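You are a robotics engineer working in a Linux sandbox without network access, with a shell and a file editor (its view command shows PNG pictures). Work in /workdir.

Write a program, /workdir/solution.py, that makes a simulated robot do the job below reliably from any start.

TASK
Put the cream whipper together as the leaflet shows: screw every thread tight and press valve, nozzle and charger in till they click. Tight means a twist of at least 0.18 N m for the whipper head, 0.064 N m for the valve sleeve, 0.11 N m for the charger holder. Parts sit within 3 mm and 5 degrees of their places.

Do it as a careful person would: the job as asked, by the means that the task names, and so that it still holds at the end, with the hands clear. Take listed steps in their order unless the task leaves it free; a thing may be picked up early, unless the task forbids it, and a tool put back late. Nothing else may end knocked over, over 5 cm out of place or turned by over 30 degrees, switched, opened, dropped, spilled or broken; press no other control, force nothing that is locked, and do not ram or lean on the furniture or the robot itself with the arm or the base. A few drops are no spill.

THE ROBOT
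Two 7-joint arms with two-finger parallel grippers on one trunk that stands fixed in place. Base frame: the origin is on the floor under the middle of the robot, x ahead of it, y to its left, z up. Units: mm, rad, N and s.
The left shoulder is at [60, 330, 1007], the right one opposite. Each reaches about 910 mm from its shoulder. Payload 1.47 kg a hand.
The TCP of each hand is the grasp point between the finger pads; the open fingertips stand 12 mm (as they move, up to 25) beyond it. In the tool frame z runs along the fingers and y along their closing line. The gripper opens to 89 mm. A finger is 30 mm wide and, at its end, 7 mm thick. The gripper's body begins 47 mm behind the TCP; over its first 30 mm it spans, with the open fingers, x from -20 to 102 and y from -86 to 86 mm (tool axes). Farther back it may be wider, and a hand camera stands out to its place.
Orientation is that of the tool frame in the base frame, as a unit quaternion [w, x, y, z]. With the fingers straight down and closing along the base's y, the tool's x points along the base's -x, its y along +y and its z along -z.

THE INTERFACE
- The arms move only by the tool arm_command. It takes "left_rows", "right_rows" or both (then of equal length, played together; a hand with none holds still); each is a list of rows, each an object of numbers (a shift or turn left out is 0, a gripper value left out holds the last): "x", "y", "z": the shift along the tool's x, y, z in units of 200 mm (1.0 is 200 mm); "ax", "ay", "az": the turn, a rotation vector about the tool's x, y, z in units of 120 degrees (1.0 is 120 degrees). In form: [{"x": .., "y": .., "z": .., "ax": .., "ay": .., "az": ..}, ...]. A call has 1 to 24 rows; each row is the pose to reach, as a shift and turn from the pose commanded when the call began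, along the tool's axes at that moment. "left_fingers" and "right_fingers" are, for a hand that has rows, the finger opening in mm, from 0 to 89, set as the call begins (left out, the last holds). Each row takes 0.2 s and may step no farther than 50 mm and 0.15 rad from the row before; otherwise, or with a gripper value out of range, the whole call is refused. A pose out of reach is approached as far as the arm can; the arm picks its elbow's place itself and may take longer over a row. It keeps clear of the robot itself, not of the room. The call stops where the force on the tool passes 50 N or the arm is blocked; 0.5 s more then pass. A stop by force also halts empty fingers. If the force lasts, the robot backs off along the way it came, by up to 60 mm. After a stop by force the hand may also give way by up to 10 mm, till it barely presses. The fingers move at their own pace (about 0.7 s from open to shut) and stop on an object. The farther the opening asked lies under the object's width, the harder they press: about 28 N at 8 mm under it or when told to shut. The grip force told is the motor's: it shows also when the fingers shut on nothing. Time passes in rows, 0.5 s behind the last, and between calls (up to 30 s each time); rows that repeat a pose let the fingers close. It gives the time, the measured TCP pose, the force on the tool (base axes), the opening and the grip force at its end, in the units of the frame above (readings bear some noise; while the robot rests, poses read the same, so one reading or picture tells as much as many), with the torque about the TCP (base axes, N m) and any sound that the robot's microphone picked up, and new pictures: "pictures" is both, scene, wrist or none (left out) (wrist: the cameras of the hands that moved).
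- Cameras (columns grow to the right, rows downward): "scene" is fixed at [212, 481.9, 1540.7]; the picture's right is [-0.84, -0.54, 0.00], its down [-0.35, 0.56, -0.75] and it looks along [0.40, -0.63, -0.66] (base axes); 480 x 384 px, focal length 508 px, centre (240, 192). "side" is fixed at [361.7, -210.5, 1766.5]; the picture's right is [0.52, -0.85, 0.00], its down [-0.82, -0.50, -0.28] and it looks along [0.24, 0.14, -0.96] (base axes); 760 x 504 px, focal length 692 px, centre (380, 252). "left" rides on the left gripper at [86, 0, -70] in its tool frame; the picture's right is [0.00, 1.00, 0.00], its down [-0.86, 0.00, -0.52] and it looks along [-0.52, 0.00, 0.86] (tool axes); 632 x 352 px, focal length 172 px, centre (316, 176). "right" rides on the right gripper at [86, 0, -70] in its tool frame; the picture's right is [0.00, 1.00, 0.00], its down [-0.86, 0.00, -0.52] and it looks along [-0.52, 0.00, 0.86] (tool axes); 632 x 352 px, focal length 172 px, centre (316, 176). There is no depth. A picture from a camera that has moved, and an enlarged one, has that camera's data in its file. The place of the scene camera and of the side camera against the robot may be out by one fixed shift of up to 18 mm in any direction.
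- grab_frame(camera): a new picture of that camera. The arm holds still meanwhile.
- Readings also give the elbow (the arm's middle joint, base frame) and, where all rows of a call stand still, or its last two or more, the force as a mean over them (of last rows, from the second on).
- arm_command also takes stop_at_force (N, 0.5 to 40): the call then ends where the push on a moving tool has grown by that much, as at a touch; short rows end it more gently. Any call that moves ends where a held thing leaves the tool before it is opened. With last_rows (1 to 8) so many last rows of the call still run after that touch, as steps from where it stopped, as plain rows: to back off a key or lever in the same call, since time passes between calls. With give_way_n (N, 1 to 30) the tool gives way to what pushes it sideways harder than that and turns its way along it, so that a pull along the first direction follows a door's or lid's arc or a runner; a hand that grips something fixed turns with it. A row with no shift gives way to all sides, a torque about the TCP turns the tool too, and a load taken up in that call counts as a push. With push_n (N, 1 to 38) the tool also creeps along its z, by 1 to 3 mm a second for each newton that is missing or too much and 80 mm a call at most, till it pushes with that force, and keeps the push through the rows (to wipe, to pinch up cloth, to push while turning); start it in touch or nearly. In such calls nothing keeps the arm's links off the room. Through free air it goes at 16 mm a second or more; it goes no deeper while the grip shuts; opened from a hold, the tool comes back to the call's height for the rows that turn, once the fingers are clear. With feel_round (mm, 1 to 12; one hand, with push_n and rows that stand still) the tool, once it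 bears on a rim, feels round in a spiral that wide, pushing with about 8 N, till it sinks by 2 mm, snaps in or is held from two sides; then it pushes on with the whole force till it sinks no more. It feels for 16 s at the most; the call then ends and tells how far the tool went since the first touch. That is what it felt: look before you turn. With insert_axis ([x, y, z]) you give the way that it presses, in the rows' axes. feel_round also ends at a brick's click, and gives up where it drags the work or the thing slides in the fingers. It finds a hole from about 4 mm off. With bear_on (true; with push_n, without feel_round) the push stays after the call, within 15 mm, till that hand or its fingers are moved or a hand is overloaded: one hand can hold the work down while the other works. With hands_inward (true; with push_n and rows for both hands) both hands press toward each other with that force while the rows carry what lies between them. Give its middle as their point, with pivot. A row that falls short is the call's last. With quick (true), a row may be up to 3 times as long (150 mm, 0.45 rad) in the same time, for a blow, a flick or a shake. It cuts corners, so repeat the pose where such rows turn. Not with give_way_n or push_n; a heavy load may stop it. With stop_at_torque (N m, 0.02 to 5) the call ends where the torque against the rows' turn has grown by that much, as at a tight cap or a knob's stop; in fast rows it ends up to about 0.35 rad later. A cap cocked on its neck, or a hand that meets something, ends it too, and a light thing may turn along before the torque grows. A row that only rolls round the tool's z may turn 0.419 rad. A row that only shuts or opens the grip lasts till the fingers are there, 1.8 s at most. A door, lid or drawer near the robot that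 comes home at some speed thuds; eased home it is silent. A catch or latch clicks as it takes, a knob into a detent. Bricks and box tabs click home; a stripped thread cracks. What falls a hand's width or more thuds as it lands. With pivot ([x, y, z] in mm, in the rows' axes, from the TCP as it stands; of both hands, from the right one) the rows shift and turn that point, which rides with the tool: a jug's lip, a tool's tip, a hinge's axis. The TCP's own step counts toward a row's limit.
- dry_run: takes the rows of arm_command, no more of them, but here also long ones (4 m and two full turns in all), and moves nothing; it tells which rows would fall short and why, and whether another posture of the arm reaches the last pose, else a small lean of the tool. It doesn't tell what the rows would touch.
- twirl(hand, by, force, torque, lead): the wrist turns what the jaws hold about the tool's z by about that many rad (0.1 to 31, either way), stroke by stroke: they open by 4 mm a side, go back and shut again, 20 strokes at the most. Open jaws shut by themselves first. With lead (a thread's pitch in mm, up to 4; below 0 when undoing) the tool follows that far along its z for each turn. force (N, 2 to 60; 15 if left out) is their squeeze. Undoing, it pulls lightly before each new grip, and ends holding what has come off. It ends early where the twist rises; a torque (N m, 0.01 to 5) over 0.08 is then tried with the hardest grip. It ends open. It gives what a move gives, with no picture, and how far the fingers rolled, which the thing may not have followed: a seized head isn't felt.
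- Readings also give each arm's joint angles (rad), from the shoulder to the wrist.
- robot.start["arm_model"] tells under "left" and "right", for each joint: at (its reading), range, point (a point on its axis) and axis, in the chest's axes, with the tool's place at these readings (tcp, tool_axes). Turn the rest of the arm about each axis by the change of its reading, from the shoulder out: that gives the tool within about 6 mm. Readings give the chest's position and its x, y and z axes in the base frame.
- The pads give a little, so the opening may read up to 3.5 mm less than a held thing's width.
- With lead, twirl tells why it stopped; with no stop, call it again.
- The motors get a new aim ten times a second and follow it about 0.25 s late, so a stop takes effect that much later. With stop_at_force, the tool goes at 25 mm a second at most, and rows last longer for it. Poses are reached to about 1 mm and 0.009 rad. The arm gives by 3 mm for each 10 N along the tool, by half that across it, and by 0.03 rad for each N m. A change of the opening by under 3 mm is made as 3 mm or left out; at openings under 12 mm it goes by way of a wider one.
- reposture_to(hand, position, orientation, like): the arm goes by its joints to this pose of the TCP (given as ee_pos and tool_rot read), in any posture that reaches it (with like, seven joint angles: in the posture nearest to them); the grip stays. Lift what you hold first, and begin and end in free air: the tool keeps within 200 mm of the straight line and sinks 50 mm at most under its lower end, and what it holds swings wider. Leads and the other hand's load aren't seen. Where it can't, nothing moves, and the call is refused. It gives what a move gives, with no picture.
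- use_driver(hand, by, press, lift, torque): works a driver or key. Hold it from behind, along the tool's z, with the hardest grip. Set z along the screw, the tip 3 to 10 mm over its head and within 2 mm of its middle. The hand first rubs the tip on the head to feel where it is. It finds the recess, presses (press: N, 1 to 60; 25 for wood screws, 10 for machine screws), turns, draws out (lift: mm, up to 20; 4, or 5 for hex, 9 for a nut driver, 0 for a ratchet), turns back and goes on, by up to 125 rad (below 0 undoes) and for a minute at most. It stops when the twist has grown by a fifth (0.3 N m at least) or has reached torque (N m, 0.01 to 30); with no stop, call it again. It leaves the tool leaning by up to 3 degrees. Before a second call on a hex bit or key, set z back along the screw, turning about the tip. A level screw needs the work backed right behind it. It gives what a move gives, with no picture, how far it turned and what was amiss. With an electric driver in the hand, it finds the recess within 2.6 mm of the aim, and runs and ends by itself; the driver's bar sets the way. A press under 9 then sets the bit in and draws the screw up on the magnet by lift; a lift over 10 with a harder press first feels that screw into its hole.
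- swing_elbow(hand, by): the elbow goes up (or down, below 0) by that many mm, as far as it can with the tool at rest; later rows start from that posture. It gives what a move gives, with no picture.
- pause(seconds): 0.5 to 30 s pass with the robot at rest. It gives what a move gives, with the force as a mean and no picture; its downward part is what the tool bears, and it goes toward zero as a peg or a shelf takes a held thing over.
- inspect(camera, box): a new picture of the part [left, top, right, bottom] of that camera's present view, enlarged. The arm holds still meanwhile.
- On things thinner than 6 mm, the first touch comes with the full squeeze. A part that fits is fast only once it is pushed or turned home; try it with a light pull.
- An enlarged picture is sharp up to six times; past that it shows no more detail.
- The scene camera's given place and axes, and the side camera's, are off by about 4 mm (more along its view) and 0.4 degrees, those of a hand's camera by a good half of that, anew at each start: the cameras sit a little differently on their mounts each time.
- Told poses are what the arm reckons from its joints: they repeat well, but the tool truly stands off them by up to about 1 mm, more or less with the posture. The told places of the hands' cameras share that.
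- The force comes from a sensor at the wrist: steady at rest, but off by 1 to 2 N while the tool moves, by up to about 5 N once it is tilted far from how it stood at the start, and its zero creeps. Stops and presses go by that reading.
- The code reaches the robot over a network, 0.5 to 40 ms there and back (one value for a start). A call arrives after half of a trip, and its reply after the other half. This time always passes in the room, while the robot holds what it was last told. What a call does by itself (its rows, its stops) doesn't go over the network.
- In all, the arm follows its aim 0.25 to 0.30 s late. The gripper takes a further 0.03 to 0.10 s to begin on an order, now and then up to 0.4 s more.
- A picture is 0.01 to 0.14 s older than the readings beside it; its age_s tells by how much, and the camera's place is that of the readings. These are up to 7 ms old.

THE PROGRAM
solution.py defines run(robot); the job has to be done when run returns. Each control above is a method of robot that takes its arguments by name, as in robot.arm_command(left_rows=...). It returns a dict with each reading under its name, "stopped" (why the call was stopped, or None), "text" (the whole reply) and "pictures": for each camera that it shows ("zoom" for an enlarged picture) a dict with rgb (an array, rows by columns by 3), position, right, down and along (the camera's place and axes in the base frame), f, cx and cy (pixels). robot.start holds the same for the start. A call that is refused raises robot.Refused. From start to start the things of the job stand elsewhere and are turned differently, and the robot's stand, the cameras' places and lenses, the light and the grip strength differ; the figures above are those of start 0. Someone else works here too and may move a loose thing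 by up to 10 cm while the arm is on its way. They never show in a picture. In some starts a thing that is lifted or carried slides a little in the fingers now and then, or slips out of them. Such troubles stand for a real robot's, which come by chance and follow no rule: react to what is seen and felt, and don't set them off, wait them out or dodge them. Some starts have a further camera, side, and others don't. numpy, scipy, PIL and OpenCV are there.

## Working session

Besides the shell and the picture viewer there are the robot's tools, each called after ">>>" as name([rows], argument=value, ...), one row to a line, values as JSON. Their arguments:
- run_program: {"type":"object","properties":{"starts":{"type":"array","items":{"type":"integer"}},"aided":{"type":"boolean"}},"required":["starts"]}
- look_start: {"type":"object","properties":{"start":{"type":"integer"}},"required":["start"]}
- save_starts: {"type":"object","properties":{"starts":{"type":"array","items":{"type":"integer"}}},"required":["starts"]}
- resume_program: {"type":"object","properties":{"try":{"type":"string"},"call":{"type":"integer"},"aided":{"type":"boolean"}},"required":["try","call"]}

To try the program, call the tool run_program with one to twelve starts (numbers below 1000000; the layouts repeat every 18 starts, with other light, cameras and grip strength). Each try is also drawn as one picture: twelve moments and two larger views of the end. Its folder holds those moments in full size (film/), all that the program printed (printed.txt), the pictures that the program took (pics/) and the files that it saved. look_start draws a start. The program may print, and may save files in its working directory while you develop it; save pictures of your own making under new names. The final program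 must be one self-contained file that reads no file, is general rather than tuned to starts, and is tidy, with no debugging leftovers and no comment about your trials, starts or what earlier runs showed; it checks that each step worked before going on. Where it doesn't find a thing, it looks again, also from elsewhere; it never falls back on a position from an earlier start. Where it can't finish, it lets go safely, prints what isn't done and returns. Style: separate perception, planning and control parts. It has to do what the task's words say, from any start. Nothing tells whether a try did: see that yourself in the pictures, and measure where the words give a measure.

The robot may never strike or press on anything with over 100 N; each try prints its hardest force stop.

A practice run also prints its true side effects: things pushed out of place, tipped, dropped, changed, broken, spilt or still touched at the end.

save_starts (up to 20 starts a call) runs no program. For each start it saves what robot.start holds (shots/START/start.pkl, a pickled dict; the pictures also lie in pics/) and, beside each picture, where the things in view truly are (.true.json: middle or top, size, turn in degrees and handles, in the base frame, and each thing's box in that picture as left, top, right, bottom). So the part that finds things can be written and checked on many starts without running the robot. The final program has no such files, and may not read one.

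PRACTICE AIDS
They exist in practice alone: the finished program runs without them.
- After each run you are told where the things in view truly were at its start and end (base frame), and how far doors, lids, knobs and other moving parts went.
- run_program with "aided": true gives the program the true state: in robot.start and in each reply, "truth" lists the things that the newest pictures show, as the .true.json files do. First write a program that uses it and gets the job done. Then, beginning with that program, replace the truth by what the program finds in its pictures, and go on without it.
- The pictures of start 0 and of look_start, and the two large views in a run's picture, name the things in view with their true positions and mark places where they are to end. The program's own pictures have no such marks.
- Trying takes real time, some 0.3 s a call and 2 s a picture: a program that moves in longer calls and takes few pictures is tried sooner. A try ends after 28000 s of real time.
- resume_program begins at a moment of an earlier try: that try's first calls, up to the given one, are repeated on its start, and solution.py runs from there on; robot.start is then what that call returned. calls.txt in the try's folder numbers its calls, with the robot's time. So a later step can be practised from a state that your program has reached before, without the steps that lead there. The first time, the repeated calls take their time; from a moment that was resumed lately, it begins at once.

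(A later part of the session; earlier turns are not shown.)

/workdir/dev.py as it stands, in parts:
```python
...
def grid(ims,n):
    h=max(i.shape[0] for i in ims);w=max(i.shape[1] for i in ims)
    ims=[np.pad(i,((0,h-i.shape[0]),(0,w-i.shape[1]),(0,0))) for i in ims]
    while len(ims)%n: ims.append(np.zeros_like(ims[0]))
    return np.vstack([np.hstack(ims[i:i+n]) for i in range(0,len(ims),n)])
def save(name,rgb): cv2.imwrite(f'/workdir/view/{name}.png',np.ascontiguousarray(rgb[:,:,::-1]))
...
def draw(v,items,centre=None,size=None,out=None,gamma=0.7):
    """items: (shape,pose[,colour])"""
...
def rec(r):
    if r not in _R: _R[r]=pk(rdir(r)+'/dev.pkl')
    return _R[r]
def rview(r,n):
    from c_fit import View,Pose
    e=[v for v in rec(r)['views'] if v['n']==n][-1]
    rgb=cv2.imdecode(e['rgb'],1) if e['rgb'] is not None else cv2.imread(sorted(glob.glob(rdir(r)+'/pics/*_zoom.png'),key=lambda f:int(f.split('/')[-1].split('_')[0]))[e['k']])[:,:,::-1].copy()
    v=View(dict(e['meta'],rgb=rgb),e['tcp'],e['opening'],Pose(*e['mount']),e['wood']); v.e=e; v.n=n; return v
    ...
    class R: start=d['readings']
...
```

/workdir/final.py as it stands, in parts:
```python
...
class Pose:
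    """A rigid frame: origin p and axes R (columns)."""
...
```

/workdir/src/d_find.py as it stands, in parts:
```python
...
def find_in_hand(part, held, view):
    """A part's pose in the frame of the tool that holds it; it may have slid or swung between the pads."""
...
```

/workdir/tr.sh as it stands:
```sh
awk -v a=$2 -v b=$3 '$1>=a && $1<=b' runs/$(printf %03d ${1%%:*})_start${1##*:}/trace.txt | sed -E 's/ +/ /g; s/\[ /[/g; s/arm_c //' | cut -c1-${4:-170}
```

>>> run_program(starts=[44,45,46,47,48,49,50,51,52,53,54,55], aided=true)

```text
start 44: the program ran to its end; ended at 1555 s after 924 calls; force stops 0; side effects: none; picture: runs/044_start44/film.png
truly, at the start (base frame, mm): whipper bottle middle [657.0, -213.0, 847.0], turned -80.0 degrees; red seal middle [575.0, 6.0, 791.0], turned 95.0 degrees; whipper head middle [742.0, -81.0, 806.0], turned 175.0 degrees; blue valve middle [661.0, 90.0, 797.0], turned 51.0 degrees; valve sleeve middle [742.0, -169.0, 791.0], turned -178.0 degrees; star nozzle middle [553.0, 181.0, 788.0], turned 74.0 degrees; cream charger middle [581.0, -121.0, 789.0], turned -98.0 degrees; charger holder middle [677.0, 172.0, 794.0], turned 178.0 degrees
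truly, at the end (base frame, mm): whipper bottle middle [629.0, -289.0, 847.0], turned -81.0 degrees; red seal middle [629.0, -289.0, 913.0], turned -7.0 degrees; whipper head middle [638.0, -290.0, 920.0], turned -98.0 degrees; blue valve middle [631.0, -273.0, 941.0], turned -109.0 degrees; valve sleeve middle [631.0, -273.0, 946.0], turned -97.0 degrees; star nozzle middle [632.0, -273.0, 975.0], turned -71.0 degrees; cream charger middle [627.0, -304.0, 964.0], turned -63.0 degrees; charger holder middle [627.0, -304.0, 966.0], turned -82.0 degrees
truly, parts that move: kitchen scale tare button slides from 0 (shut) to 2 (open) mm: -0 at the start, -0 to -0 on the way, -0 at the end; blender speed dial turns from 0 (shut) to 135 (open) degrees: 0 at the start, 0 to 0 on the way, 0 at the end; pulse button slides from 0 (shut) to 3 (open) mm: -0 at the start, -0 to -0 on the way, -0 at the end

start 45: the program ran to its end; ended at 1183 s after 742 calls; force stops 0; side effects: none; picture: runs/044_start45/film.png
truly, at the start (base frame, mm): whipper bottle middle [665.0, -282.0, 847.0], turned -79.0 degrees; red seal middle [561.0, 106.0, 785.0], turned 144.0 degrees; whipper head middle [562.0, -231.0, 800.0], turned 82.0 degrees; blue valve middle [707.0, 126.0, 787.0], turned 140.0 degrees; valve sleeve middle [585.0, -4.0, 801.0], turned -42.0 degrees; star nozzle middle [641.0, 133.0, 788.0], turned 148.0 degrees; cream charger middle [734.0, -263.0, 789.0], turned 151.0 degrees; charger holder middle [577.0, -70.0, 803.0], turned 92.0 degrees
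truly, at the end (base frame, mm): whipper bottle middle [583.0, -320.0, 847.0], turned -74.0 degrees; red seal middle [583.0, -319.0, 913.0], turned 62.0 degrees; whipper head middle [591.0, -317.0, 920.0], turned -68.0 degrees; blue valve middle [577.0, -305.0, 941.0], turned -69.0 degrees; valve sleeve middle [577.0, -305.0, 946.0], turned 110.0 degrees; star nozzle middle [577.0, -305.0, 974.0], turned -12.0 degrees; cream charger middle [589.0, -334.0, 963.0], turned 2.0 degrees; charger holder middle [589.0, -333.0, 966.0], turned -71.0 degrees
truly, parts that move: kitchen scale tare button slides from 0 (shut) to 2 (open) mm: -0 at the start, -0 to -0 on the way, -0 at the end; blender speed dial turns from 0 (shut) to 135 (open) degrees: 0 at the start, 0 to 0 on the way, 0 at the end; pulse button slides from 0 (shut) to 3 (open) mm: -0 at the start, -0 to -0 on the way, -0 at the end

start 46: the program ran to its end; ended at 673 s after 515 calls; force stops 0; side effects: whip nozzle on the floor; whip bottle is still touched; whip valve is still touched; picture: runs/044_start46/film.png
truly, at the start (base frame, mm): whipper bottle middle [637.0, -69.0, 847.0], turned -90.0 degrees; red seal middle [640.0, -179.0, 785.0], turned -103.0 degrees; whipper head middle [622.0, 53.0, 800.0], turned 63.0 degrees; blue valve middle [514.0, 3.0, 787.0], turned 81.0 degrees; valve sleeve middle [459.0, 268.0, 791.0], turned -157.0 degrees; star nozzle middle [515.0, 76.0, 788.0], turned -116.0 degrees; cream charger middle [619.0, 322.0, 789.0], turned 84.0 degrees; charger holder middle [705.0, -53.0, 793.0], turned -167.0 degrees; whipper parts board middle [598.0, 192.0, 794.0], turned -96.0 degrees
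truly, at the end (base frame, mm): whipper bottle middle [579.0, -336.0, 848.0], turned -93.0 degrees; red seal middle [580.0, -336.0, 913.0], turned -68.0 degrees; whipper head middle [588.0, -337.0, 920.0], turned -98.0 degrees; blue valve middle [640.0, -204.0, 866.0], turned -110.0 degrees; valve sleeve middle [608.0, -41.0, 791.0], turned -90.0 degrees; star nozzle middle [79.0, -1211.0, 8.0], turned 87.0 degrees; cream charger middle [608.0, -99.0, 789.0], turned -90.0 degrees; charger holder middle [705.0, -53.0, 793.0], turned -167.0 degrees; leaflet middle [855.0, -65.0, 913.0], turned -90.0 degrees; teaspoon middle [842.0, -376.0, 834.0], turned -75.0 degrees; small black cup middle [848.0, -405.0, 808.0], turned -90.0 degrees; blender speed dial middle [856.0, -591.0, 857.0], turned to 0.0 degrees (shut 0.0, open 135.0); steel saucepan middle [1018.0, -295.0, 840.0], turned 82.0 degrees; pulse button middle [863.0, -596.0, 818.0], slid to -0.0 (shut 0.0, open 3.0); whipper parts board middle [600.0, 192.0, 794.0], turned -95.0 degrees; kitchen scale tare button middle [754.0, 215.0, 799.0], slid to -0.0 (shut 0.0, open 2.0)
truly, parts that move: kitchen scale tare button slides from 0 (shut) to 2 (open) mm: -0 at the start, -0 to -0 on the way, -0 at the end; blender speed dial turns from 0 (shut) to 135 (open) degrees: 0 at the start, 0 to 0 on the way, 0 at the end; pulse button slides from 0 (shut) to 3 (open) mm: -0 at the start, -0 to -0 on the way, -0 at the end

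start 47: the program ran to its end; ended at 1083 s after 660 calls; force stops 0; side effects: none; picture: runs/044_start47/film.png
truly, at the start (base frame, mm): whipper bottle middle [616.0, -86.0, 847.0], turned -90.0 degrees; red seal middle [484.0, 4.0, 785.0], turned -174.0 degrees; whipper head middle [663.0, 24.0, 800.0], turned 75.0 degrees; blue valve middle [587.0, 139.0, 797.0], turned 175.0 degrees; valve sleeve middle [604.0, 320.0, 791.0], turned -144.0 degrees; star nozzle middle [661.0, 335.0, 788.0], turned 136.0 degrees; cream charger middle [545.0, 201.0, 799.0], turned -93.0 degrees; charger holder middle [633.0, 92.0, 803.0], turned 33.0 degrees; whipper parts board middle [615.0, 173.0, 794.0], turned -89.0 degrees
truly, at the end (base frame, mm): whipper bottle middle [578.0, -336.0, 847.0], turned -86.0 degrees; red seal middle [579.0, -337.0, 913.0], turned -177.0 degrees; whipper head middle [587.0, -337.0, 920.0], turned -98.0 degrees; blue valve middle [580.0, -320.0, 941.0], turned -155.0 degrees; valve sleeve middle [580.0, -320.0, 946.0], turned 120.0 degrees; star nozzle middle [580.0, -321.0, 974.0], turned -74.0 degrees; cream charger middle [576.0, -350.0, 963.0], turned -109.0 degrees; charger holder middle [576.0, -350.0, 966.0], turned -113.0 degrees
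truly, parts that move: kitchen scale tare button slides from 0 (shut) to 2 (open) mm: -0 at the start, -0 to -0 on the way, -0 at the end; blender speed dial turns from 0 (shut) to 135 (open) degrees: 0 at the start, 0 to 0 on the way, 0 at the end

start 48: the program ran to its end; ended at 1079 s after 656 calls; force stops 0; side effects: none; picture: runs/044_start48/film.png
truly, at the start (base frame, mm): whipper bottle middle [686.0, -60.0, 847.0], turned -110.0 degrees; red seal middle [570.0, 338.0, 785.0], turned 171.0 degrees; whipper head middle [552.0, 10.0, 800.0], turned 53.0 degrees; blue valve middle [650.0, 47.0, 787.0], turned 90.0 degrees; valve sleeve middle [518.0, 96.0, 791.0], turned 92.0 degrees; star nozzle middle [520.0, 231.0, 788.0], turned -133.0 degrees; cream charger middle [731.0, 291.0, 796.0], turned -35.0 degrees; charger holder middle [519.0, 191.0, 793.0], turned 43.0 degrees; whipper parts board middle [639.0, 188.0, 794.0], turned -88.0 degrees
truly, at the end (base frame, mm): whipper bottle middle [627.0, -293.0, 847.0], turned -114.0 degrees; red seal middle [627.0, -293.0, 913.0], turned 92.0 degrees; whipper head middle [635.0, -295.0, 920.0], turned -101.0 degrees; blue valve middle [630.0, -277.0, 941.0], turned -109.0 degrees; valve sleeve middle [630.0, -277.0, 946.0], turned -112.0 degrees; star nozzle middle [629.0, -277.0, 974.0], turned -38.0 degrees; cream charger middle [624.0, -308.0, 964.0], turned -88.0 degrees; charger holder middle [624.0, -307.0, 966.0], turned -86.0 degrees
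truly, parts that move: kitchen scale tare button slides from 0 (shut) to 2 (open) mm: -0 at the start, -0 to -0 on the way, -0 at the end; blender speed dial turns from 0 (shut) to 135 (open) degrees: 0 at the start, 0 to 0 on the way, 0 at the end

start 49: the program ran to its end; ended at 1034 s after 625 calls; force stops 0; side effects: none; picture: runs/044_start49/film.png
truly, at the start (base frame, mm): whipper bottle middle [691.0, -221.0, 847.0], turned -87.0 degrees; red seal middle [601.0, -124.0, 785.0], turned -90.0 degrees; whipper head middle [644.0, 199.0, 800.0], turned 82.0 degrees; blue valve middle [529.0, 111.0, 787.0], turned 166.0 degrees; valve sleeve middle [539.0, -105.0, 791.0], turned 170.0 degrees; star nozzle middle [707.0, 151.0, 788.0], turned 148.0 degrees; cream charger middle [760.0, -56.0, 789.0], turned -89.0 degrees; charger holder middle [601.0, -270.0, 793.0], turned 60.0 degrees; whipper parts board middle [645.0, 25.0, 794.0], turned -90.0 degrees
truly, at the end (base frame, mm): whipper bottle middle [625.0, -289.0, 847.0], turned -93.0 degrees; red seal middle [625.0, -289.0, 913.0], turned -80.0 degrees; whipper head middle [634.0, -290.0, 920.0], turned -92.0 degrees; blue valve middle [626.0, -273.0, 941.0], turned -80.0 degrees; valve sleeve middle [626.0, -273.0, 946.0], turned -104.0 degrees; star nozzle middle [626.0, -274.0, 974.0], turned -66.0 degrees; cream charger middle [624.0, -304.0, 964.0], turned -79.0 degrees; charger holder middle [625.0, -304.0, 966.0], turned -102.0 degrees
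truly, parts that move: kitchen scale tare button slides from 0 (shut) to 2 (open) mm: -0 at the start, -0 to -0 on the way, -0 at the end; blender speed dial turns from 0 (shut) to 135 (open) degrees: 0 at the start, 0 to 0 on the way, 0 at the end; pulse button slides from 0 (shut) to 3 (open) mm: -0 at the start, -0 to -0 on the way, -0 at the end

start 50: the program ran to its end; ended at 820 s after 457 calls; force stops 0; side effects: none; picture: runs/044_start50/film.png
truly, at the start (base frame, mm): whipper bottle middle [661.0, -144.0, 847.0], turned -82.0 degrees; red seal middle [741.0, -31.0, 785.0], turned -120.0 degrees; whipper head middle [647.0, 96.0, 810.0], turned -36.0 degrees; blue valve middle [519.0, -7.0, 787.0], turned 119.0 degrees; valve sleeve middle [610.0, -76.0, 791.0], turned 98.0 degrees; star nozzle middle [726.0, 137.0, 799.0], turned 128.0 degrees; cream charger middle [607.0, 298.0, 789.0], turned 111.0 degrees; charger holder middle [524.0, 36.0, 793.0], turned 47.0 degrees
truly, at the end (base frame, mm): whipper bottle middle [628.0, -289.0, 847.0], turned -122.0 degrees; red seal middle [629.0, -289.0, 913.0], turned -89.0 degrees; whipper head middle [637.0, -290.0, 920.0], turned -94.0 degrees; blue valve middle [629.0, -273.0, 941.0], turned -104.0 degrees; valve sleeve middle [623.0, -294.0, 950.0], turned -47.0 degrees; star nozzle middle [659.0, -12.0, 788.0], turned 90.0 degrees; cream charger middle [699.0, -192.0, 789.0], turned 135.0 degrees; charger holder middle [617.0, -390.0, 794.0], turned -132.0 degrees; leaflet middle [896.0, -106.0, 913.0], turned -90.0 degrees; whipper parts board middle [645.0, 125.0, 794.0], turned -90.0 degrees
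truly, parts that move: kitchen scale tare button slides from 0 (shut) to 2 (open) mm: -0 at the start, -0 to -0 on the way, -0 at the end; blender speed dial turns from 0 (shut) to 135 (open) degrees: 0 at the start, 0 to 0 on the way, 0 at the end

start 51: the program ran to its end; ended at 624 s after 389 calls; force stops 0; side effects: whip bottle is still touched; picture: runs/044_start51/film.png
truly, at the start (base frame, mm): whipper bottle middle [658.0, -165.0, 847.0], turned -74.0 degrees; red seal middle [557.0, -202.0, 785.0], turned 78.0 degrees; whipper head middle [514.0, -58.0, 800.0], turned 81.0 degrees; blue valve middle [676.0, -86.0, 787.0], turned 116.0 degrees; valve sleeve middle [721.0, -65.0, 791.0], turned 73.0 degrees; star nozzle middle [480.0, 21.0, 788.0], turned -178.0 degrees; cream charger middle [477.0, 102.0, 789.0], turned 48.0 degrees; charger holder middle [467.0, 197.0, 793.0], turned -86.0 degrees; whipper parts board middle [595.0, 75.0, 794.0], turned -90.0 degrees
truly, at the end (base frame, mm): whipper bottle middle [579.0, -334.0, 847.0], turned -74.0 degrees; red seal middle [579.0, -334.0, 913.0], turned 55.0 degrees; whipper head middle [587.0, -335.0, 920.0], turned -95.0 degrees; blue valve middle [580.0, -318.0, 941.0], turned -83.0 degrees; valve sleeve middle [721.0, -65.0, 791.0], turned 73.0 degrees; star nozzle middle [549.0, 23.0, 798.0], turned 90.0 degrees; cream charger middle [589.0, 62.0, 799.0], turned -90.0 degrees; charger holder middle [658.0, -178.0, 794.0], turned 0.0 degrees; leaflet middle [855.0, -165.0, 913.0], turned -90.0 degrees; kitchen scale tare button middle [754.0, 115.0, 799.0], slid to -0.0 (shut 0.0, open 2.0); whipper parts board middle [595.0, 75.0, 794.0], turned -90.0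 degrees; kitchen scale middle [840.0, 170.0, 789.0], turned -90.0 degrees; teaspoon middle [842.0, -476.0, 834.0], turned -75.0 degrees; small black cup middle [848.0, -505.0, 808.0], turned -90.0 degrees; fluted pudding mould middle [1140.0, -70.0, 820.0], turned -90.0 degrees; pineapple piece middle [984.0, -432.0, 814.0], turned 98.0 degrees
truly, parts that move: kitchen scale tare button slides from 0 (shut) to 2 (open) mm: -0 at the start, -0 to -0 on the way, -0 at the end; blender speed dial turns from 0 (shut) to 135 (open) degrees: 0 at the start, 0 to 0 on the way, 0 at the end

start 52: the program ran to its end; ended at 1030 s after 611 calls; force stops 0; side effects: none; picture: runs/044_start52/film.png
truly, at the start (base frame, mm): whipper bottle middle [710.0, -231.0, 847.0], turned -81.0 degrees; red seal middle [552.0, 184.0, 785.0], turned -18.0 degrees; whipper head middle [597.0, -152.0, 800.0], turned -4.0 degrees; blue valve middle [582.0, 10.0, 797.0], turned 81.0 degrees; valve sleeve middle [652.0, -39.0, 801.0], turned -2.0 degrees; star nozzle middle [509.0, 20.0, 788.0], turned -177.0 degrees; cream charger middle [614.0, 168.0, 789.0], turned 79.0 degrees; charger holder middle [513.0, -26.0, 793.0], turned 155.0 degrees
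truly, at the end (base frame, mm): whipper bottle middle [624.0, -291.0, 847.0], turned -92.0 degrees; red seal middle [624.0, -291.0, 913.0], turned 13.0 degrees; whipper head middle [632.0, -288.0, 920.0], turned -68.0 degrees; blue valve middle [618.0, -276.0, 941.0], turned -73.0 degrees; valve sleeve middle [618.0, -276.0, 946.0], turned -81.0 degrees; star nozzle middle [618.0, -276.0, 974.0], turned -53.0 degrees; cream charger middle [629.0, -304.0, 963.0], turned -83.0 degrees; charger holder middle [629.0, -304.0, 966.0], turned -79.0 degrees
truly, parts that move: kitchen scale tare button slides from 0 (shut) to 2 (open) mm: -0 at the start, -0 to -0 on the way, -0 at the end; blender speed dial turns from 0 (shut) to 135 (open) degrees: 0 at the start, 0 to 0 on the way, 0 at the end; pulse button slides from 0 (shut) to 3 (open) mm: -0 at the start, -0 to -0 on the way, -0 at the end

start 53: the program ran to its end; ended at 1019 s after 616 calls; force stops 0; side effects: none; picture: runs/044_start53/film.png
truly, at the start (base frame, mm): whipper bottle middle [646.0, -125.0, 847.0], turned -110.0 degrees; red seal middle [504.0, -60.0, 785.0], turned 132.0 degrees; whipper head middle [657.0, 260.0, 800.0], turned 28.0 degrees; blue valve middle [497.0, 254.0, 787.0], turned 69.0 degrees; valve sleeve middle [717.0, 5.0, 791.0], turned -164.0 degrees; star nozzle middle [571.0, -46.0, 788.0], turned 53.0 degrees; cream charger middle [558.0, -120.0, 789.0], turned -145.0 degrees; charger holder middle [502.0, 71.0, 799.0], turned 147.0 degrees; whipper parts board middle [608.0, 107.0, 794.0], turned -86.0 degrees
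truly, at the end (base frame, mm): whipper bottle middle [577.0, -339.0, 847.0], turned -117.0 degrees; red seal middle [578.0, -339.0, 913.0], turned 137.0 degrees; whipper head middle [585.0, -341.0, 920.0], turned -103.0 degrees; blue valve middle [580.0, -323.0, 941.0], turned -124.0 degrees; valve sleeve middle [580.0, -323.0, 946.0], turned -107.0 degrees; star nozzle middle [580.0, -324.0, 974.0], turned -76.0 degrees; cream charger middle [574.0, -353.0, 963.0], turned -101.0 degrees; charger holder middle [574.0, -353.0, 966.0], turned -88.0 degrees
truly, parts that move: kitchen scale tare button slides from 0 (shut) to 2 (open) mm: -0 at the start, -0 to -0 on the way, -0 at the end; blender speed dial turns from 0 (shut) to 135 (open) degrees: 0 at the start, 0 to 0 on the way, 0 at the end; pulse button slides from 0 (shut) to 3 (open) mm: -0 at the start, -0 to -0 on the way, -0 at the end

start 54: the program ran to its end; ended at 1163 s after 672 calls; force stops 0; side effects: none; picture: runs/044_start54/film.png
truly, at the start (base frame, mm): whipper bottle middle [659.0, -172.0, 847.0], turned -69.0 degrees; red seal middle [489.0, -59.0, 785.0], turned 77.0 degrees; whipper head middle [666.0, -51.0, 802.0], turned -10.0 degrees; blue valve middle [707.0, 148.0, 787.0], turned 72.0 degrees; valve sleeve middle [546.0, -48.0, 791.0], turned -157.0 degrees; star nozzle middle [686.0, 213.0, 788.0], turned 165.0 degrees; cream charger middle [561.0, 47.0, 799.0], turned 178.0 degrees; charger holder middle [647.0, 53.0, 804.0], turned -111.0 degrees; whipper parts board middle [595.0, 75.0, 794.0], turned -90.0 degrees
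truly, at the end (base frame, mm): whipper bottle middle [584.0, -328.0, 847.0], turned -73.0 degrees; red seal middle [584.0, -327.0, 913.0], turned 78.0 degrees; whipper head middle [593.0, -328.0, 920.0], turned -89.0 degrees; blue valve middle [584.0, -312.0, 941.0], turned -77.0 degrees; valve sleeve middle [584.0, -312.0, 946.0], turned -82.0 degrees; star nozzle middle [584.0, -312.0, 974.0], turned -109.0 degrees; cream charger middle [585.0, -343.0, 964.0], turned -152.0 degrees; charger holder middle [584.0, -342.0, 966.0], turned 135.0 degrees
truly, parts that move: kitchen scale tare button slides from 0 (shut) to 2 (open) mm: -0 at the start, -0 to -0 on the way, -0 at the end; blender speed dial turns from 0 (shut) to 135 (open) degrees: 0 at the start, 0 to 0 on the way, 0 at the end; pulse button slides from 0 (shut) to 3 (open) mm: -0 at the start, -0 to -0 on the way, -0 at the end

start 55: the program ran to its end; ended at 626 s after 595 calls; force stops 0; side effects: whip seal on the floor; picture: runs/044_start55/film.png
truly, at the start (base frame, mm): whipper bottle middle [708.0, -292.0, 847.0], turned -96.0 degrees; red seal middle [531.0, -135.0, 785.0], turned -108.0 degrees; whipper head middle [686.0, -177.0, 800.0], turned 105.0 degrees; blue valve middle [600.0, -190.0, 787.0], turned 87.0 degrees; valve sleeve middle [693.0, 129.0, 791.0], turned 126.0 degrees; star nozzle middle [609.0, 109.0, 788.0], turned 143.0 degrees; cream charger middle [542.0, 27.0, 789.0], turned 171.0 degrees; charger holder middle [726.0, 74.0, 803.0], turned 98.0 degrees; whipper parts board middle [648.0, -33.0, 794.0], turned -91.0 degrees
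truly, at the end (base frame, mm): whipper bottle middle [629.0, -289.0, 847.0], turned -96.0 degrees; red seal middle [443.0, -815.0, 5.0], turned 55.0 degrees; whipper head middle [686.0, -177.0, 800.0], turned 105.0 degrees; blue valve middle [659.0, -101.0, 797.0], turned -90.0 degrees; valve sleeve middle [639.0, 18.0, 801.0], turned 90.0 degrees; star nozzle middle [618.0, -42.0, 798.0], turned 90.0 degrees; cream charger middle [679.0, -377.0, 789.0], turned -90.0 degrees; charger holder middle [620.0, -420.0, 794.0], turned -135.0 degrees; whipper parts board middle [648.0, -33.0, 794.0], turned -92.0 degrees; kitchen scale tare button middle [804.0, 15.0, 799.0], slid to -0.0 (shut 0.0, open 2.0)
truly, parts that move: kitchen scale tare button slides from 0 (shut) to 2 (open) mm: -0 at the start, -0 to -0 on the way, -0 at the end; blender speed dial turns from 0 (shut) to 135 (open) degrees: 0 at the start, 0 to 0 on the way, 0 at the end
```

```bash
cd /workdir; python lg.py 44 | sed -E "s/\['[^]]*\]//g; s/stopped in row [0-9]+ //g; s/<#[0-9]+ >> The whipper is together.>/OK/; s/<#[0-9]+ END[^>]*>//" | cut -c1-1300
```

```text
== 044_start44
bot0.0 > sea1.0 > valL0.8 > val0.1 > nozL0.0 <#155 !the nozzle has moved.> <#159 see nozzle NONE [157, 159]> nozL0.3 > noz0.1 > holL0.1 > hol0.1 > sea0.0 [SE#294] hea2.5 T313 [HE#376] val0.2 [VA#404] sle0.2 T157 [SL#485] noz0.0 [NO#512] cha1.8 [CH#542] hol0.0 <#558 STOP (right hand): the held thing left the tool > <#558 !(right hand): the held thing left the tool.> <#568 see holder NONE [560, 563, 568]> <#574 see holder NONE [570, 572, 574]> <#574 !the holder is not where it was.> <#578 see holder NONE [576, 578]> <#586 see holder NONE [586]> <#588 SURVEY> <#667 STEADY> hol1.9 <#700 lower False off [-1.7 1.7 68.2]> <#708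 lower False off [-0.4 2.7 68.3]> <#716 lower False off [-1.7 -8.5 12.7]> <#717 !the holder did not go onto its seat.> > <#718 STOP (right hand): the held thing left the tool > <#718 !(right hand): the held thing left the tool.> hol2.2 <#759 !the holder cannot be grasped.> hol2.4 > <#797 STEADY> hol0.0 <#825 STOP (right hand): the held thing left the tool > <#825 !(right hand): the held thing left the tool.> hol0.1 T217 [HO#915] OK 
== 044_start45
bot0.0 > sea0.0 > hea0.2 > valL0.1 > val0.1 <#154 !the fingers did not close on the valve.> val0.1 > noz0.6 <#190 !the nozzle has slipped out of the fingers.> <#191 STOP (right hand): the held thing left the tool > nozL0.4 > sea0.0 [SE#258] hea0.0 T297 [HE#366] val0.1 [VA#392] sle0.5 <#406 STOP (right hand): the held thing left the tool > <#406 !(right hand): the held thing left the tool.> <#411 see sleeve NONE [409, 411]> <#415 !the sleeve is not where it was.> <#422 SURVEY> <#460 STEADY> sle0.5 T147 [SL#556] noz0.2 [NO#586] cha0.2 [CH#615] hol0.2 T267 [HO#734] OK 
== 044_start46
bot0.0 > val0.1 > sle1.0 > <#109 STOP (right hand): the held thing left the tool > <#109 !(right hand): the held thing left the tool.> sle0.1 > noz1.0 <#144 !the nozzle has slipped out of the fingers.> <#149 see nozzle NONE [147, 149]> <#153 see nozzle NONE [151, 153]> <#153 !the nozzle is not where it was.> <#153 SURVEY> <#179 heard thud in > <#179 STOP (right hand): the held thing left the tool > <#180 heard thud, thud, thud in > <#223 see nozzle NONE [220, 223]> <#233 see nozzle NONE [230, 233]> <#238 !the nozzle is not where it was.> <#238 SURVEY> chaL0.0 > sea0.0 [SE#378] hea0.2 T303 [HE#487] val0.1 <#499 STOP (right hand): the held thing left the tool > <#499 !(right hand): the held thing left the tool.> val3.5 > <#514 !the valve cannot be laid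 down there.> <#515 !there is no place to lay the valve down.> <#515 !there is no place to lay the valve down.> 
== 044_start47
bot0.0 > <#69 STOP (right hand): the held thing left the tool > <#69 !(right hand): the held thing left the tool.> bot0.0 > val0.5 > sleL0.1 > <#128 STOP (left hand): the held thing left the tool > <#128 !(left hand): the held thing left the tool.> sleL1.0 > nozL0.1 > cha0.9 > hol1.0 > <#227 STOP (right hand): the held thing left the tool > <#227 !(right hand): the held thing left the tool.> hol0.0 > sea0.5 [SE#294] hea0.5 T433 [HE#397] val0.1 [VA#427] sle0.1 T187 [SL#505] noz0.1 [NO#534] cha0.0 [CH#562] hol0.2 T260 [HO#653] OK 
== 044_start48
bot0.5 > seaL0.0 > val0.1 > sle0.1 > nozL2.5 > noz0.1 > chaL1.1 > cha0.0 > hol0.1 > sea0.0 [SE#294] hea0.0 T483 [HE#387] val0.1 [VA#414] sle0.0 T140 [SL#502] noz0.0 [NO#529] cha0.1 [CH#556] hol0.0 T410 [HO#647] OK 
== 044_start49
hol0.1 > bot0.0 > heaL0.0 > val0.1 > sle0.1 > nozL0.9 > cha2.0 > sea0.5 [SE#253] hea0.0 T453 [HE#354] val0.1 [VA#380] sle0.0 T153 [SL#469] noz0.0 [NO#496] cha0.1 [CH#523] hol0.1 T240 [HO#617] OK 
== 044_start50
bot0.0 > hea0.5 <#81 STOP (right hand): the held thing left the tool > <#81 !(right hand): the held thing left the tool.> hea0.5 > val0.5 > nozL0.4 > chaL0.0 > cha0.1 > hol0.1 > <#218 STOP (right hand): the held thing left the tool > <#218 !(right hand): the held thing left the tool.> sea1.4 <#251 STOP (right hand): the held thing left the tool > <#251 !(right hand): the held thing left the tool.> sea0.0 [SE#277] hea0.0 T367 <#369 PRESS swivel 0.54> [HE#384] val0.1 [VA#409] sle1.2 <#444 !the sleeve cannot be grasped.> <#449 !the sleeve cannot be grasped.> 
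== 044_start51
bot0.0 > sea0.0 > noz0.1 > cha0.2 > hol0.1 > sea0.0 [SE#199] hea0.2 T317 [HE#301] val0.0 > val0.0 [VA#349] sle1.4 <#357 !the sleeve has moved.> sle2.4 <#365 !the sleeve has moved.> sle1.4 sle1.6 
== 044_start52
bot0.0 > sea0.0 > hea0.0 > noz0.6 > <#145 see charger NONE [143, 145]> chaL0.0 > hol0.1 > <#186 !the holder cannot be laid down there.> > sea0.0 [SE#234] hea0.1 T370 [HE#335] val0.2 [VA#360] sle0.3 T177 [SL#455] noz0.1 [NO#482] cha0.1 [CH#512] hol0.1 T230 [HO#603] OK 
== 044_start53
bot0.0 > heaL0.1 > sleL1.2 > hol0.4 > sea0.0 [SE#198] hea0.0 T303 [HE#298] valL0.0 > <#334 STEADY> val0.0 [VA#375] sle0.7 T187 [SL#460] noz0.2 [NO#489] cha0.0 [CH#516] hol0.1 T227 [HO#609] OK 
== 044_start54
bot0.0 > <#68 STOP (right hand): the held thing left the tool > <#68 !(right hand): the held thing left the tool.> valL0.0 > nozL0.1 > sleL1.8 > holL0.8 > hol0.1 > sea0.5 [SE#241] hea0.1 <#256 !the head cannot be fitted as it is held.> > hea0.1 T310 [HE#353] val0.1 [VA#379] sle0.3 T130 [SL#460] noz0.0 [NO#488] cha0.1 <#501 heard thud in > <#501 STOP (right hand): the held thing left the tool > <#501 !(right hand): the held thing left the tool.> cha0.2 [CH#530] hol0.1 <#545 STOP (right hand): the held thing left the tool > <#545 !(right hand): the held thing left the tool.> hol1.2 <#574 lower False off [ 0.1 -2.5 9.4]> <#583 lower False off [-0.9 -0.8 9.1]> T207 [HO#665] OK 
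== 044_start55
bot0.0 > sea0.0 > val0.0 > sleL1.1 > noz0.0 > chaL1.5 <#174 !the charger has moved.> chaL0.1 > cha0.1 > hol3.4 > sea0.0 <#280 heard thud in > <#281 heard thud, thud, thud, thud in > <#284 see seal NONE [282, 284]> <#289 see seal NONE [286, 289]> <#289 !the seal is not where it was.> <#294 see seal NONE [291, 294]> <#299 see seal NONE [296, 299]> <#299 SURVEY> <#372 !not found: seal.> <#377 see seal NONE [374, 377]> <#382 see seal NONE [379, 382]> <#382 SURVEY> <#446 !not found: seal.> <#451 see seal NONE [448, 451]> <#456 see seal NONE [453, 456]> <#525 see seal NONE [522, 525]> <#530 see seal NONE [527, 530]> 
```

```bash
cd /workdir && python lg.py 44 46 130 153 | cut -c1-150; ./tr.sh 44:46 140 156 150; python lg.py 44 45 184 200 | cut -c1-150; ./tr.sh 44:45 187 193 150; python - <<'E'
from dev import *
r='044_start46'
ns=[v['n'] for v in rec(r)['views'] if 136<v['n']<154]; print(ns)
save('a',grid([rview(r,n).rgb for n in ns[:4]],2))
E
```

```text
== 044_start46
133  see sleeve at [608. -40.5 791. ] tilt90 az0 ERR[0. 0.5 0. ] t90 s0.95 [131, 133]
137  see nozzle at [515.9 75.9 788.9] tilt90 az-26 ERR[ 0.9 -0.1 0.9] t90 s1.02 [135, 137]
137 PICK right nozzle cost1.0 open49 lean0
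140  confirm nozzle at [515.5 76.1 788.9] tilt90 az-26 ERR[0.5 0.1 0.9] t90
144 >> Setback: the nozzle has slipped out of the fingers.
149  see nozzle NONE [147, 149]
153  see nozzle NONE [151, 153]
153 >> Setback: the nozzle is not where it was.
153 SURVEY
141 213.1 r go<pick<relay p[515.6 76.1 844.3] b64 l0 dq0.15 F[-0.3 0.2 0.1] Tz0.000 w49.2/0.1 
142 216.3 r touch<pick<relay p[515.7 76.1 806.6] b64 l0 dq0.14 F[-0.4 0. -0.1] Tz0.000 w49.2/0.1 
143 217.2 r grip<pick<relay p[515.7 76.1 806.5] b64 l0 dq0.14 F[-0.4 0.2 -0.2] Tz0.000 w36.0/26.4 
144 218.3 r go<pick<relay p[515.3 75.8 831.1] b64 l0 dq0.15 F[-0.3 -0.7 -0.3] Tz0.000 w36.0/0.5 
145 220.3 r go<get_clear<recover p[515.6 76.4 881. ] b64 l0 dq0.16 F[-0.1 0.3 -0.4] Tz0.000 w36.0/26.5 
146 222.8 r travel<examine<lay_out p[479.2 -2.6 889.7] b-10 l0 dq0.04 F[-0.3 -0.2 0.1] Tz0.010 w36.0/26.5 
148 225.2 r travel<examine<lay_out p[383.1 94.8 868. ] b41 l18 dq0.13 F[-0.2 0.4 -0.9] Tz-0.020 w36.0/26.2 
150 226.8 r travel<examine<lay_out p[338.9 123.4 951.4] b42 l17 dq0.19 F[-0.1 0. -0.6] Tz0.000 w36.0/27.1 
152 228.7 r travel<examine<lay_out p[542.9 -105.3 952.5] b42 l17 dq0.12 F[0.1 0.3 -0.7] Tz-0.010 w36.0/26.5 
154 231.6 r travel<look_out<survey p[453.8 -179.9 1154.4] b-0 l32 dq0.04 F[-0.5 -0.6 -1. ] Tz0.030 w36.0/26.1 
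155 232.4 r repos reposture<look_out<survey p[454.9 -180.1 1155. ] b-0 l32 dq0.00 F[-0.6 -0.4 -0.4] Tz0.020 w36.0/26.7 
== 044_start45
186  confirm nozzle at [640.8 132.6 788.6] tilt99 az-143 ERR[-0.2 -0.4 0.6] t99
190 >> Setback: the nozzle has slipped out of the fingers.
191  STOP stopped in row 1 (right hand): the held thing left the tool ['go', 'get_clear', 'recover']
196  see nozzle at [645.8 140.2 788.6] tilt99 az-146 ERR[-0.2 -0.8 0.6] t99 s1.09 [194, 196]
187 291.3 r go<pick<relay p[645.4 136. 844.8] b37 l9 dq0.09 F[0. 0.2 -0.2] Tz0.010 w31.2/0.0 
188 294.5 r touch<pick<relay p[648.9 138.8 808.2] b37 l9 dq0.09 F[0.2 0.3 0.1] Tz0.000 w31.2/0.0 
189 295.7 r grip<pick<relay p[650. 139.2 808.3] b37 l9 dq0.09 F[0.1 0.4 0. ] Tz0.000 w17.3/19.2 
190 296.8 r go<pick<relay p[648.9 139.4 830.9] b37 l9 dq0.09 F[-0.2 0.3 -0.7] Tz0.010 w16.3/0.0 
191 297.4 r go<get_clear<recover p[649.4 139. 835.7] b37 l9 dq0.09 F[0.2 0.7 -0.1] Tz0.010 w8.9/0.0 the held thing left the tool 
192 299.4 r go<get_clear<recover p[642.7 134.8 881.7] b37 l9 dq0.09 F[0.1 0.4 -0.4] Tz0.000 w8.9/0.1 
193 301.6 r travel<examine<lay_out p[635.7 -0.2 866.5] b39 l17 dq0.14 F[0.1 0.3 -0.1] Tz-0.020 w8.9/0.1 
[137, 140, 147, 149, 151, 153]
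```

View /workdir/view/a.png

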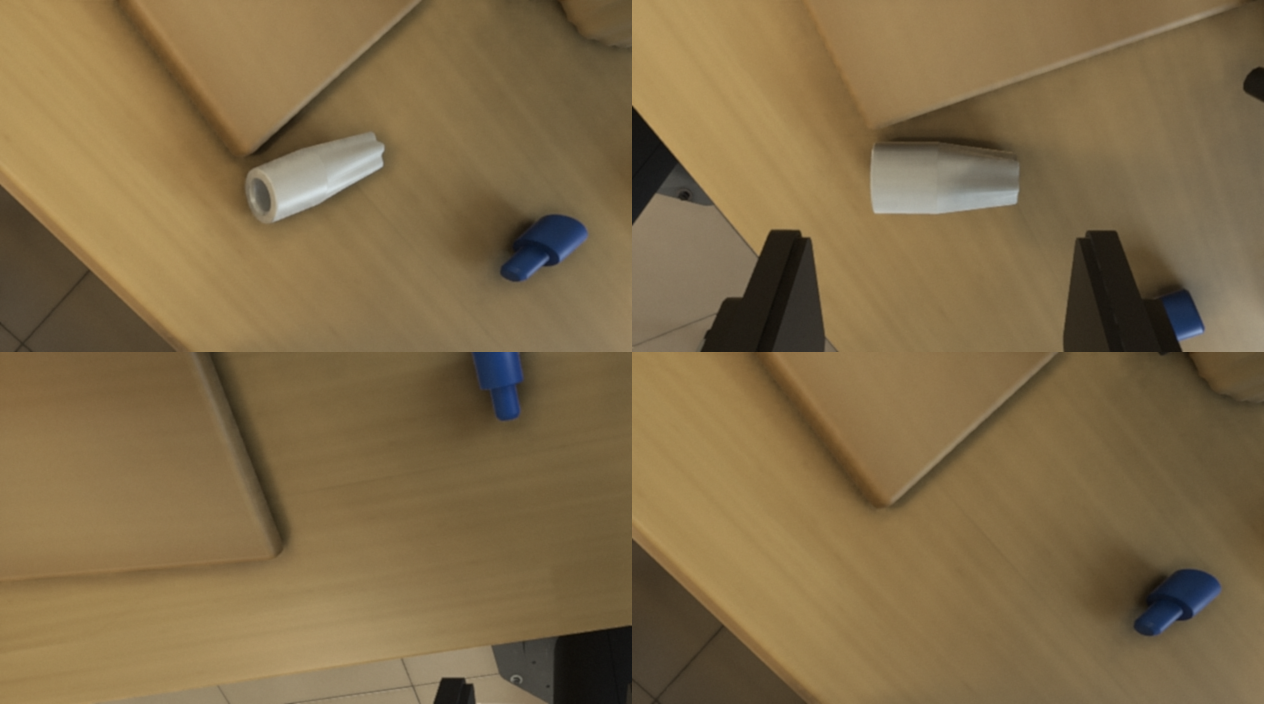

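```bash
cd /workdir && python lg.py 44 46 497 516 | cut -c1-150; ./tr.sh 44:46 507 516 150; python lg.py 44 50 410 457 | cut -c1-150;  python lg.py 44 51 349 389 | cut -c1-150 | tail -32
```

```text
== 044_start46
498  holds w13.2 f21.8
499  STOP stopped in row 16 (right hand): the held thing left the tool ['travel', 'put_on', 'fit_next']
499 >> Setback: stopped in row 16 (right hand): the held thing left the tool.
503  see valve at [ 640.3 -203.6 791. ] tilt180 az114 ERR[ 0.3 0.4 -0. ] t180 s0.82 [501, 503]
507  see valve at [ 640.4 -203.5 791. ] tilt180 az13 ERR[0.4 0.5 0. ] t180 s0.79 [505, 507]
507 PICK right valve cost3.5 open27 lean0
510  confirm valve at [ 640.3 -203.9 791. ] tilt180 az-147 ERR[0.3 0.1 0. ] t180
514  holds w13.2 f25.8
514 PUT [ 648. -418.5 786.8]
514 >> Setback: the valve cannot be laid down there.
515 >> Setback: there is no place to lay the valve down.
515 >> Setback: there is no place to lay the valve down.
515 >> Setback: there is no place to lay the valve down.
515 >> Setback: there is no place to lay the valve down.
515 END real 909s cpu 141s
508 662.8 r grip<spread<pick p[622.7 -209.6 954. ] b-39 l0 dq0.25 F[-0.3 0.2 0. ] Tz0.000 w26.4/0.1 
509 665.0 r travel<pick<relay p[640.5 -203.6 851.2] b13 l0 dq0.09 F[-0.1 0.4 -0.1] Tz0.010 w26.4/0.0 
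511 665.8 r go<pick<relay p[640.5 -204.5 844.5] b13 l0 dq0.09 F[-0.1 0.4 0.1] Tz0.000 w26.4/0.0 
512 669.0 r touch<pick<relay p[640.5 -203.8 806.4] b13 l0 dq0.08 F[-0.2 -0.1 0.2] Tz0.010 w26.4/0.1 
513 669.9 r grip<pick<relay p[640.4 -203.8 806.3] b13 l0 dq0.08 F[-0.1 0.1 -0.1] Tz0.010 w13.2/25.8 
514 671.0 r go<pick<relay p[640.2 -203.9 831.5] b13 l0 dq0.08 F[-0.5 0.2 -0.3] Tz0.000 w13.2/25.8 
515 673.0 r go<get_clear<recover p[640.1 -204.2 881.1] b13 l0 dq0.08 F[-0.2 0. 0.1] Tz0.000 w13.2/25.7 
== 044_start50
413  see sleeve at [609.6 -76. 788.4] tilt86 az-172 ERR[-0.4 -0. -2.6] t90 s0.97 [411, 413]
413 PICK right sleeve cost1.2 open35 lean1
416  confirm sleeve at [610. -76.7 790.9] tilt90 az-172 ERR[ 0. -0.7 -0.1] t90
420  holds w21.6 f21.4
420  route 4 8s [602.4 -77.6 831.8] [ 622.1 -380.3 993.4]
423  whipper s0.28 head at [ 636.8 -288.9 920.1] tilt0 az-94 ERR[-0.2 1.1 0.1] t0 dyaw-0
424  inhand s0.30 sleeve at [ 623.2 -365.6 976.5] tilt0 az-109 ERR[ 0.2 12.4 -8.5] t45 moved [-10.2 0.1 -0.9] 0.0deg 424
428  lower True off [ 0.2 -1. 3.3]
436  see sleeve at [ 626.6 -278.6 941.5] tilt8 az-95 ERR[ 3.6 15.4 -8.5] t72 s0.63 [433, 436]
436  whipper s0.64 head at [ 637.6 -290.7 920.1] tilt0 az-94 ERR[ 0.6 -0.7 0.1] t0 dyaw-0
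444 >> Setback: the sleeve cannot be grasped.
449  see sleeve at [ 626.2 -280.9 942. ] tilt9 az-94 ERR[ 3.2 13.1 -8. ] t72 s0.83 [446, 449]
449 >> Setback: the sleeve cannot be grasped.
453  see sleeve at [ 625.8 -281.9 942. ] tilt9 az-94 ERR[ 2.8 12.1 -8. ] t72 s0.83 [451, 453]
453 >> Setback: the sleeve cannot be grasped.
457  see sleeve at [ 625.5 -282.2 942.1] tilt9 az-94 ERR[ 2.5 11.8 -7.9] t72 s0.81 [455, 457]
457 >> Setback: the sleeve cannot be grasped.
457 END real 1109s cpu 235s
== 044_start51
349  see valve at [ 580.6 -317.9 941.5] tilt6 az-95 ERR[0.6 0.1 0.5] t0 s1.03 [346, 349]
349  whipper s0.66 head at [ 588.4 -333.8 920.1] tilt0 az-95 ERR[1.4 1.2 0.1] t0 dyaw0
349 >> The valve is fitted.
353  see sleeve at [719.8 -60.5 786. ] tilt92 az163 ERR[-1.2 4.5 -5. ] t90 s0.78 [351, 353]
353 PICK right sleeve cost1.4 open35 lean2
357 >> Setback: the sleeve has moved.
362  see sleeve at [720.2 -60.6 786. ] tilt92 az163 ERR[-0.8 4.4 -5. ] t90 s0.77 [360, 362]
362 PICK right sleeve cost2.4 open35 lean2
365 >> Setback: the sleeve has moved.
370  see sleeve at [720.1 -60.7 785.8] tilt92 az163 ERR[-0.9 4.3 -5.2] t90 s0.76 [368, 370]
374  see sleeve at [720.1 -60.5 786.2] tilt92 az163 ERR[-0.9 4.5 -4.8] t90 s0.79 [372, 374]
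374 PICK right sleeve cost1.4 open35 lean2
377 >> Setback: the sleeve has moved.
382  see sleeve at [720.4 -60.8 786.1] tilt92 az163 ERR[-0.6 4.2 -4.9] t90 s0.78 [380, 382]
386  see sleeve at [720.3 -60.7 786.2] tilt92 az163 ERR[-0.7 4.3 -4.8] t90 s0.79 [384, 386]
386 PICK right sleeve cost1.6 open35 lean2
389 >> Setback: the sleeve has moved.
389 END real 889s cpu 85s
```

```bash
cd /workdir && python - <<'E'
from dev import *
from j_job import *
r='044_start50'; R=rec(r); ims=[]
v=rview(r,424); L=v.e['load']; held=Pose(*L[1:]); s=find_in_hand(SLEEVE,held,v)
ims.append(draw(v,[(SLEEVE,v.tool*s.pose)],(v.tool*s.pose)(SLEEVE.middle),300,352))
F={tuple(f[2]):Pose(*f[3]) for f in R['fits'] if f[3]}
for n in (446,449):
    v=rview(r,n); p=F[446,449]; ims.append(draw(v,[(SLEEVE,p)],p(SLEEVE.middle),220,352))
r='044_start51'; R=rec(r); F={tuple(f[2]):Pose(*f[3]) for f in R['fits'] if f[3]}
for n in (351,353,357):
    v=rview(r,n); p=F[351,353]; ims.append(draw(v,[(SLEEVE,p)],p(SLEEVE.middle),220,352))
save('a',grid(ims,3))
E
```

```text
(no output)
```

View /workdir/view/a.png

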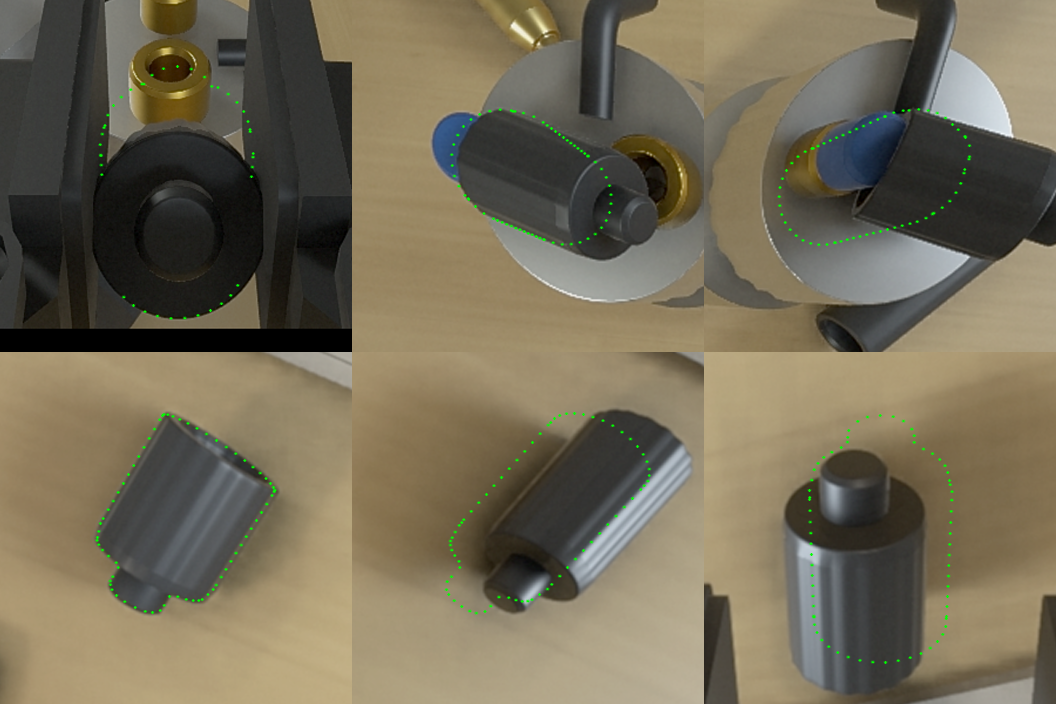

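```bash
cd /workdir && python lg.py 44 55 262 282 | cut -c1-150; ./tr.sh 44:55 271 283 170; python lg.py 44 44 686 718 | grep -v whipper| cut -c1-150;  python lg.py 44 54 556 596 | grep -v whipper | cut -c1-150
```

```text
== 044_start55
264  see seal at [ 599.5 -102.8 795. ] tilt0 az-45 ERR[ 0.5 -1.8 -0. ] t0 s1.02 [262, 264]
264 PICK right seal cost0.0 open55 lean0
268  confirm seal at [ 600.1 -102. 795. ] tilt0 az-45 ERR[ 1.1 -1. -0. ] t0
272  holds w27.5 f2.8
272  route 4 6s [ 599.9 -101.8 841.4] [ 582.3 -330.3 959.4]
275  whipper s0.68 bottle at [ 628.8 -290.5 847.5] tilt0 az0 ERR[-0.2 -1.5 0.5] t0
276  inhand s0.95 seal at [ 581.6 -330.2 935.2] tilt0 az-32 ERR[-0.4 -1.2 -0.8] t0 moved [-0.6 0.1 0.2] 0.2deg 276
278  lower True off [0.3 0.3 3.3]
280  heard thud in ['go', 'let_go', 'put_on']
281  heard thud, thud, thud, thud in ['travel', 'examine', 'fit_next']
271 438.2 r grip<pick<fit_next p[600. -101.9 818.4] b27 l0 dq0.02 F[-0.5 -0.2 2.5] Tz-0.020 w27.5/3.2 
272 439.4 r go<pick<fit_next p[599.5 -101.5 841.5] b27 l0 dq0.02 F[-0.3 0.1 0.3] Tz-0.020 w27.5/2.8 
273 448.4 r travel<put_on<fit_next p[606.7 -357.1 930.6] b40 l0 dq0.02 F[-0.3 -0.1 0.3] Tz-0.020 w27.5/2.9 
274 449.4 r travel<put_on<fit_next p[582. -329.8 958.8] b40 l0 dq0.04 F[-0.1 -0.1 0.2] Tz-0.010 w27.5/2.9 
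277 451.4 r go<put_on<fit_next p[629.5 -290.2 950.9] b40 l0 dq0.06 F[0.1 -0.6 0.4] Tz-0.010 w27.5/2.1 
278 454.0 r touch<lower<put_on p[629.4 -289.8 940. ] b40 l0 dq0.06 F[0. 0.2 0.8] Tz-0.010 w28.8/0.5 the force on the tool changed by as much as was asked 
279 455.1 r grip<let_go<put_on p[629.4 -289.8 939.8] b40 l0 dq0.06 F[-0.5 -0.1 0.5] Tz-0.010 w54.4/0.1 
280 456.5 r go<let_go<put_on p[628.9 -290.1 985.2] b40 l0 dq0.06 F[0.1 0.3 0.1] Tz-0.010 w54.4/0.0 thud 
281 457.9 r travel<examine<fit_next p[547.5 -260.7 1013.2] b56 l0 dq0.12 F[-0.6 -0.4 0.2] Tz-0.010 w54.4/0.0 thud, thud, thud, thud 
283 460.3 r travel<examine<fit_next p[549. -398.8 991.7] b4 l17 dq0.03 F[-0.4 -0.2 0.4] Tz0.000 w54.4/0.1 
== 044_start44
688  confirm holder at [659.2 -97.1 793.4] tilt90 az11 ERR[-1.8 1.9 0.4] t90
692  holds w26.4 f24.6
696  inhand s0.63 holder at [ 612.8 -392.9 1051.1] tilt0 az60 ERR[-0.2 2.1 0.1] t0 moved [0.2 0. 1.2] 0.3deg 696
700  lower False off [-1.7 1.7 68.2]
704  inhand s0.61 holder at [ 611.9 -399.4 1049.8] tilt0 az61 ERR[-0.1 1.6 -0.2] t0 moved [ 0.1 -0. -0. ] 0.1deg 704
708  lower False off [-0.4 2.7 68.3]
712  inhand s0.62 holder at [ 611.4 -401.6 1050.6] tilt1 az61 ERR[0.4 1.4 0.6] t1 moved [ 0.1 -0. -0. ] 0.0deg 712
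716  lower False off [-1.7 -8.5 12.7]
717 >> Setback: the holder did not go onto its seat.
717 PUT [ 656. -391.5 793.4]
718  STOP stopped in row 24 (right hand): the held thing left the tool ['travel', 'put_down', 'put_away']
718 >> Setback: stopped in row 24 (right hand): the held thing left the tool.
== 044_start54
559  see holder at [ 656.2 -385.1 793.3] tilt90 az48 ERR[-0.8 0.9 -0.7] t90 s0.96 [556, 559]
559 PICK right holder cost1.2 open40 lean8
562  confirm holder at [ 656.1 -385.4 793.3] tilt90 az48 ERR[-0.9 0.6 -0.7] t90
566  holds w26.5 f23.1
569  inhand s0.49 holder at [ 585.5 -432. 1044. ] tilt0 az-141 ERR[-0.5 -4. 4. ] t1 moved [-6.8 -0.3 -0.1] 0.3deg 569
574  lower False off [ 0.1 -2.5 9.4]
578  inhand s0.54 holder at [ 586.1 -433.1 1050.3] tilt0 az-141 ERR[-0.9 -4.1 3.3] t0 moved [-0.3 -0.1 0.4] 0.2deg 578
583  lower False off [-0.9 -0.8 9.1]
587  inhand s0.55 holder at [ 586.8 -434.9 1050.1] tilt0 az-140 ERR[-0.2 -3.9 3.1] t1 moved [-0.2 -0. 0.4] 0.1deg 587
592  lower True off [-1.9 -0.3 8.8]
```

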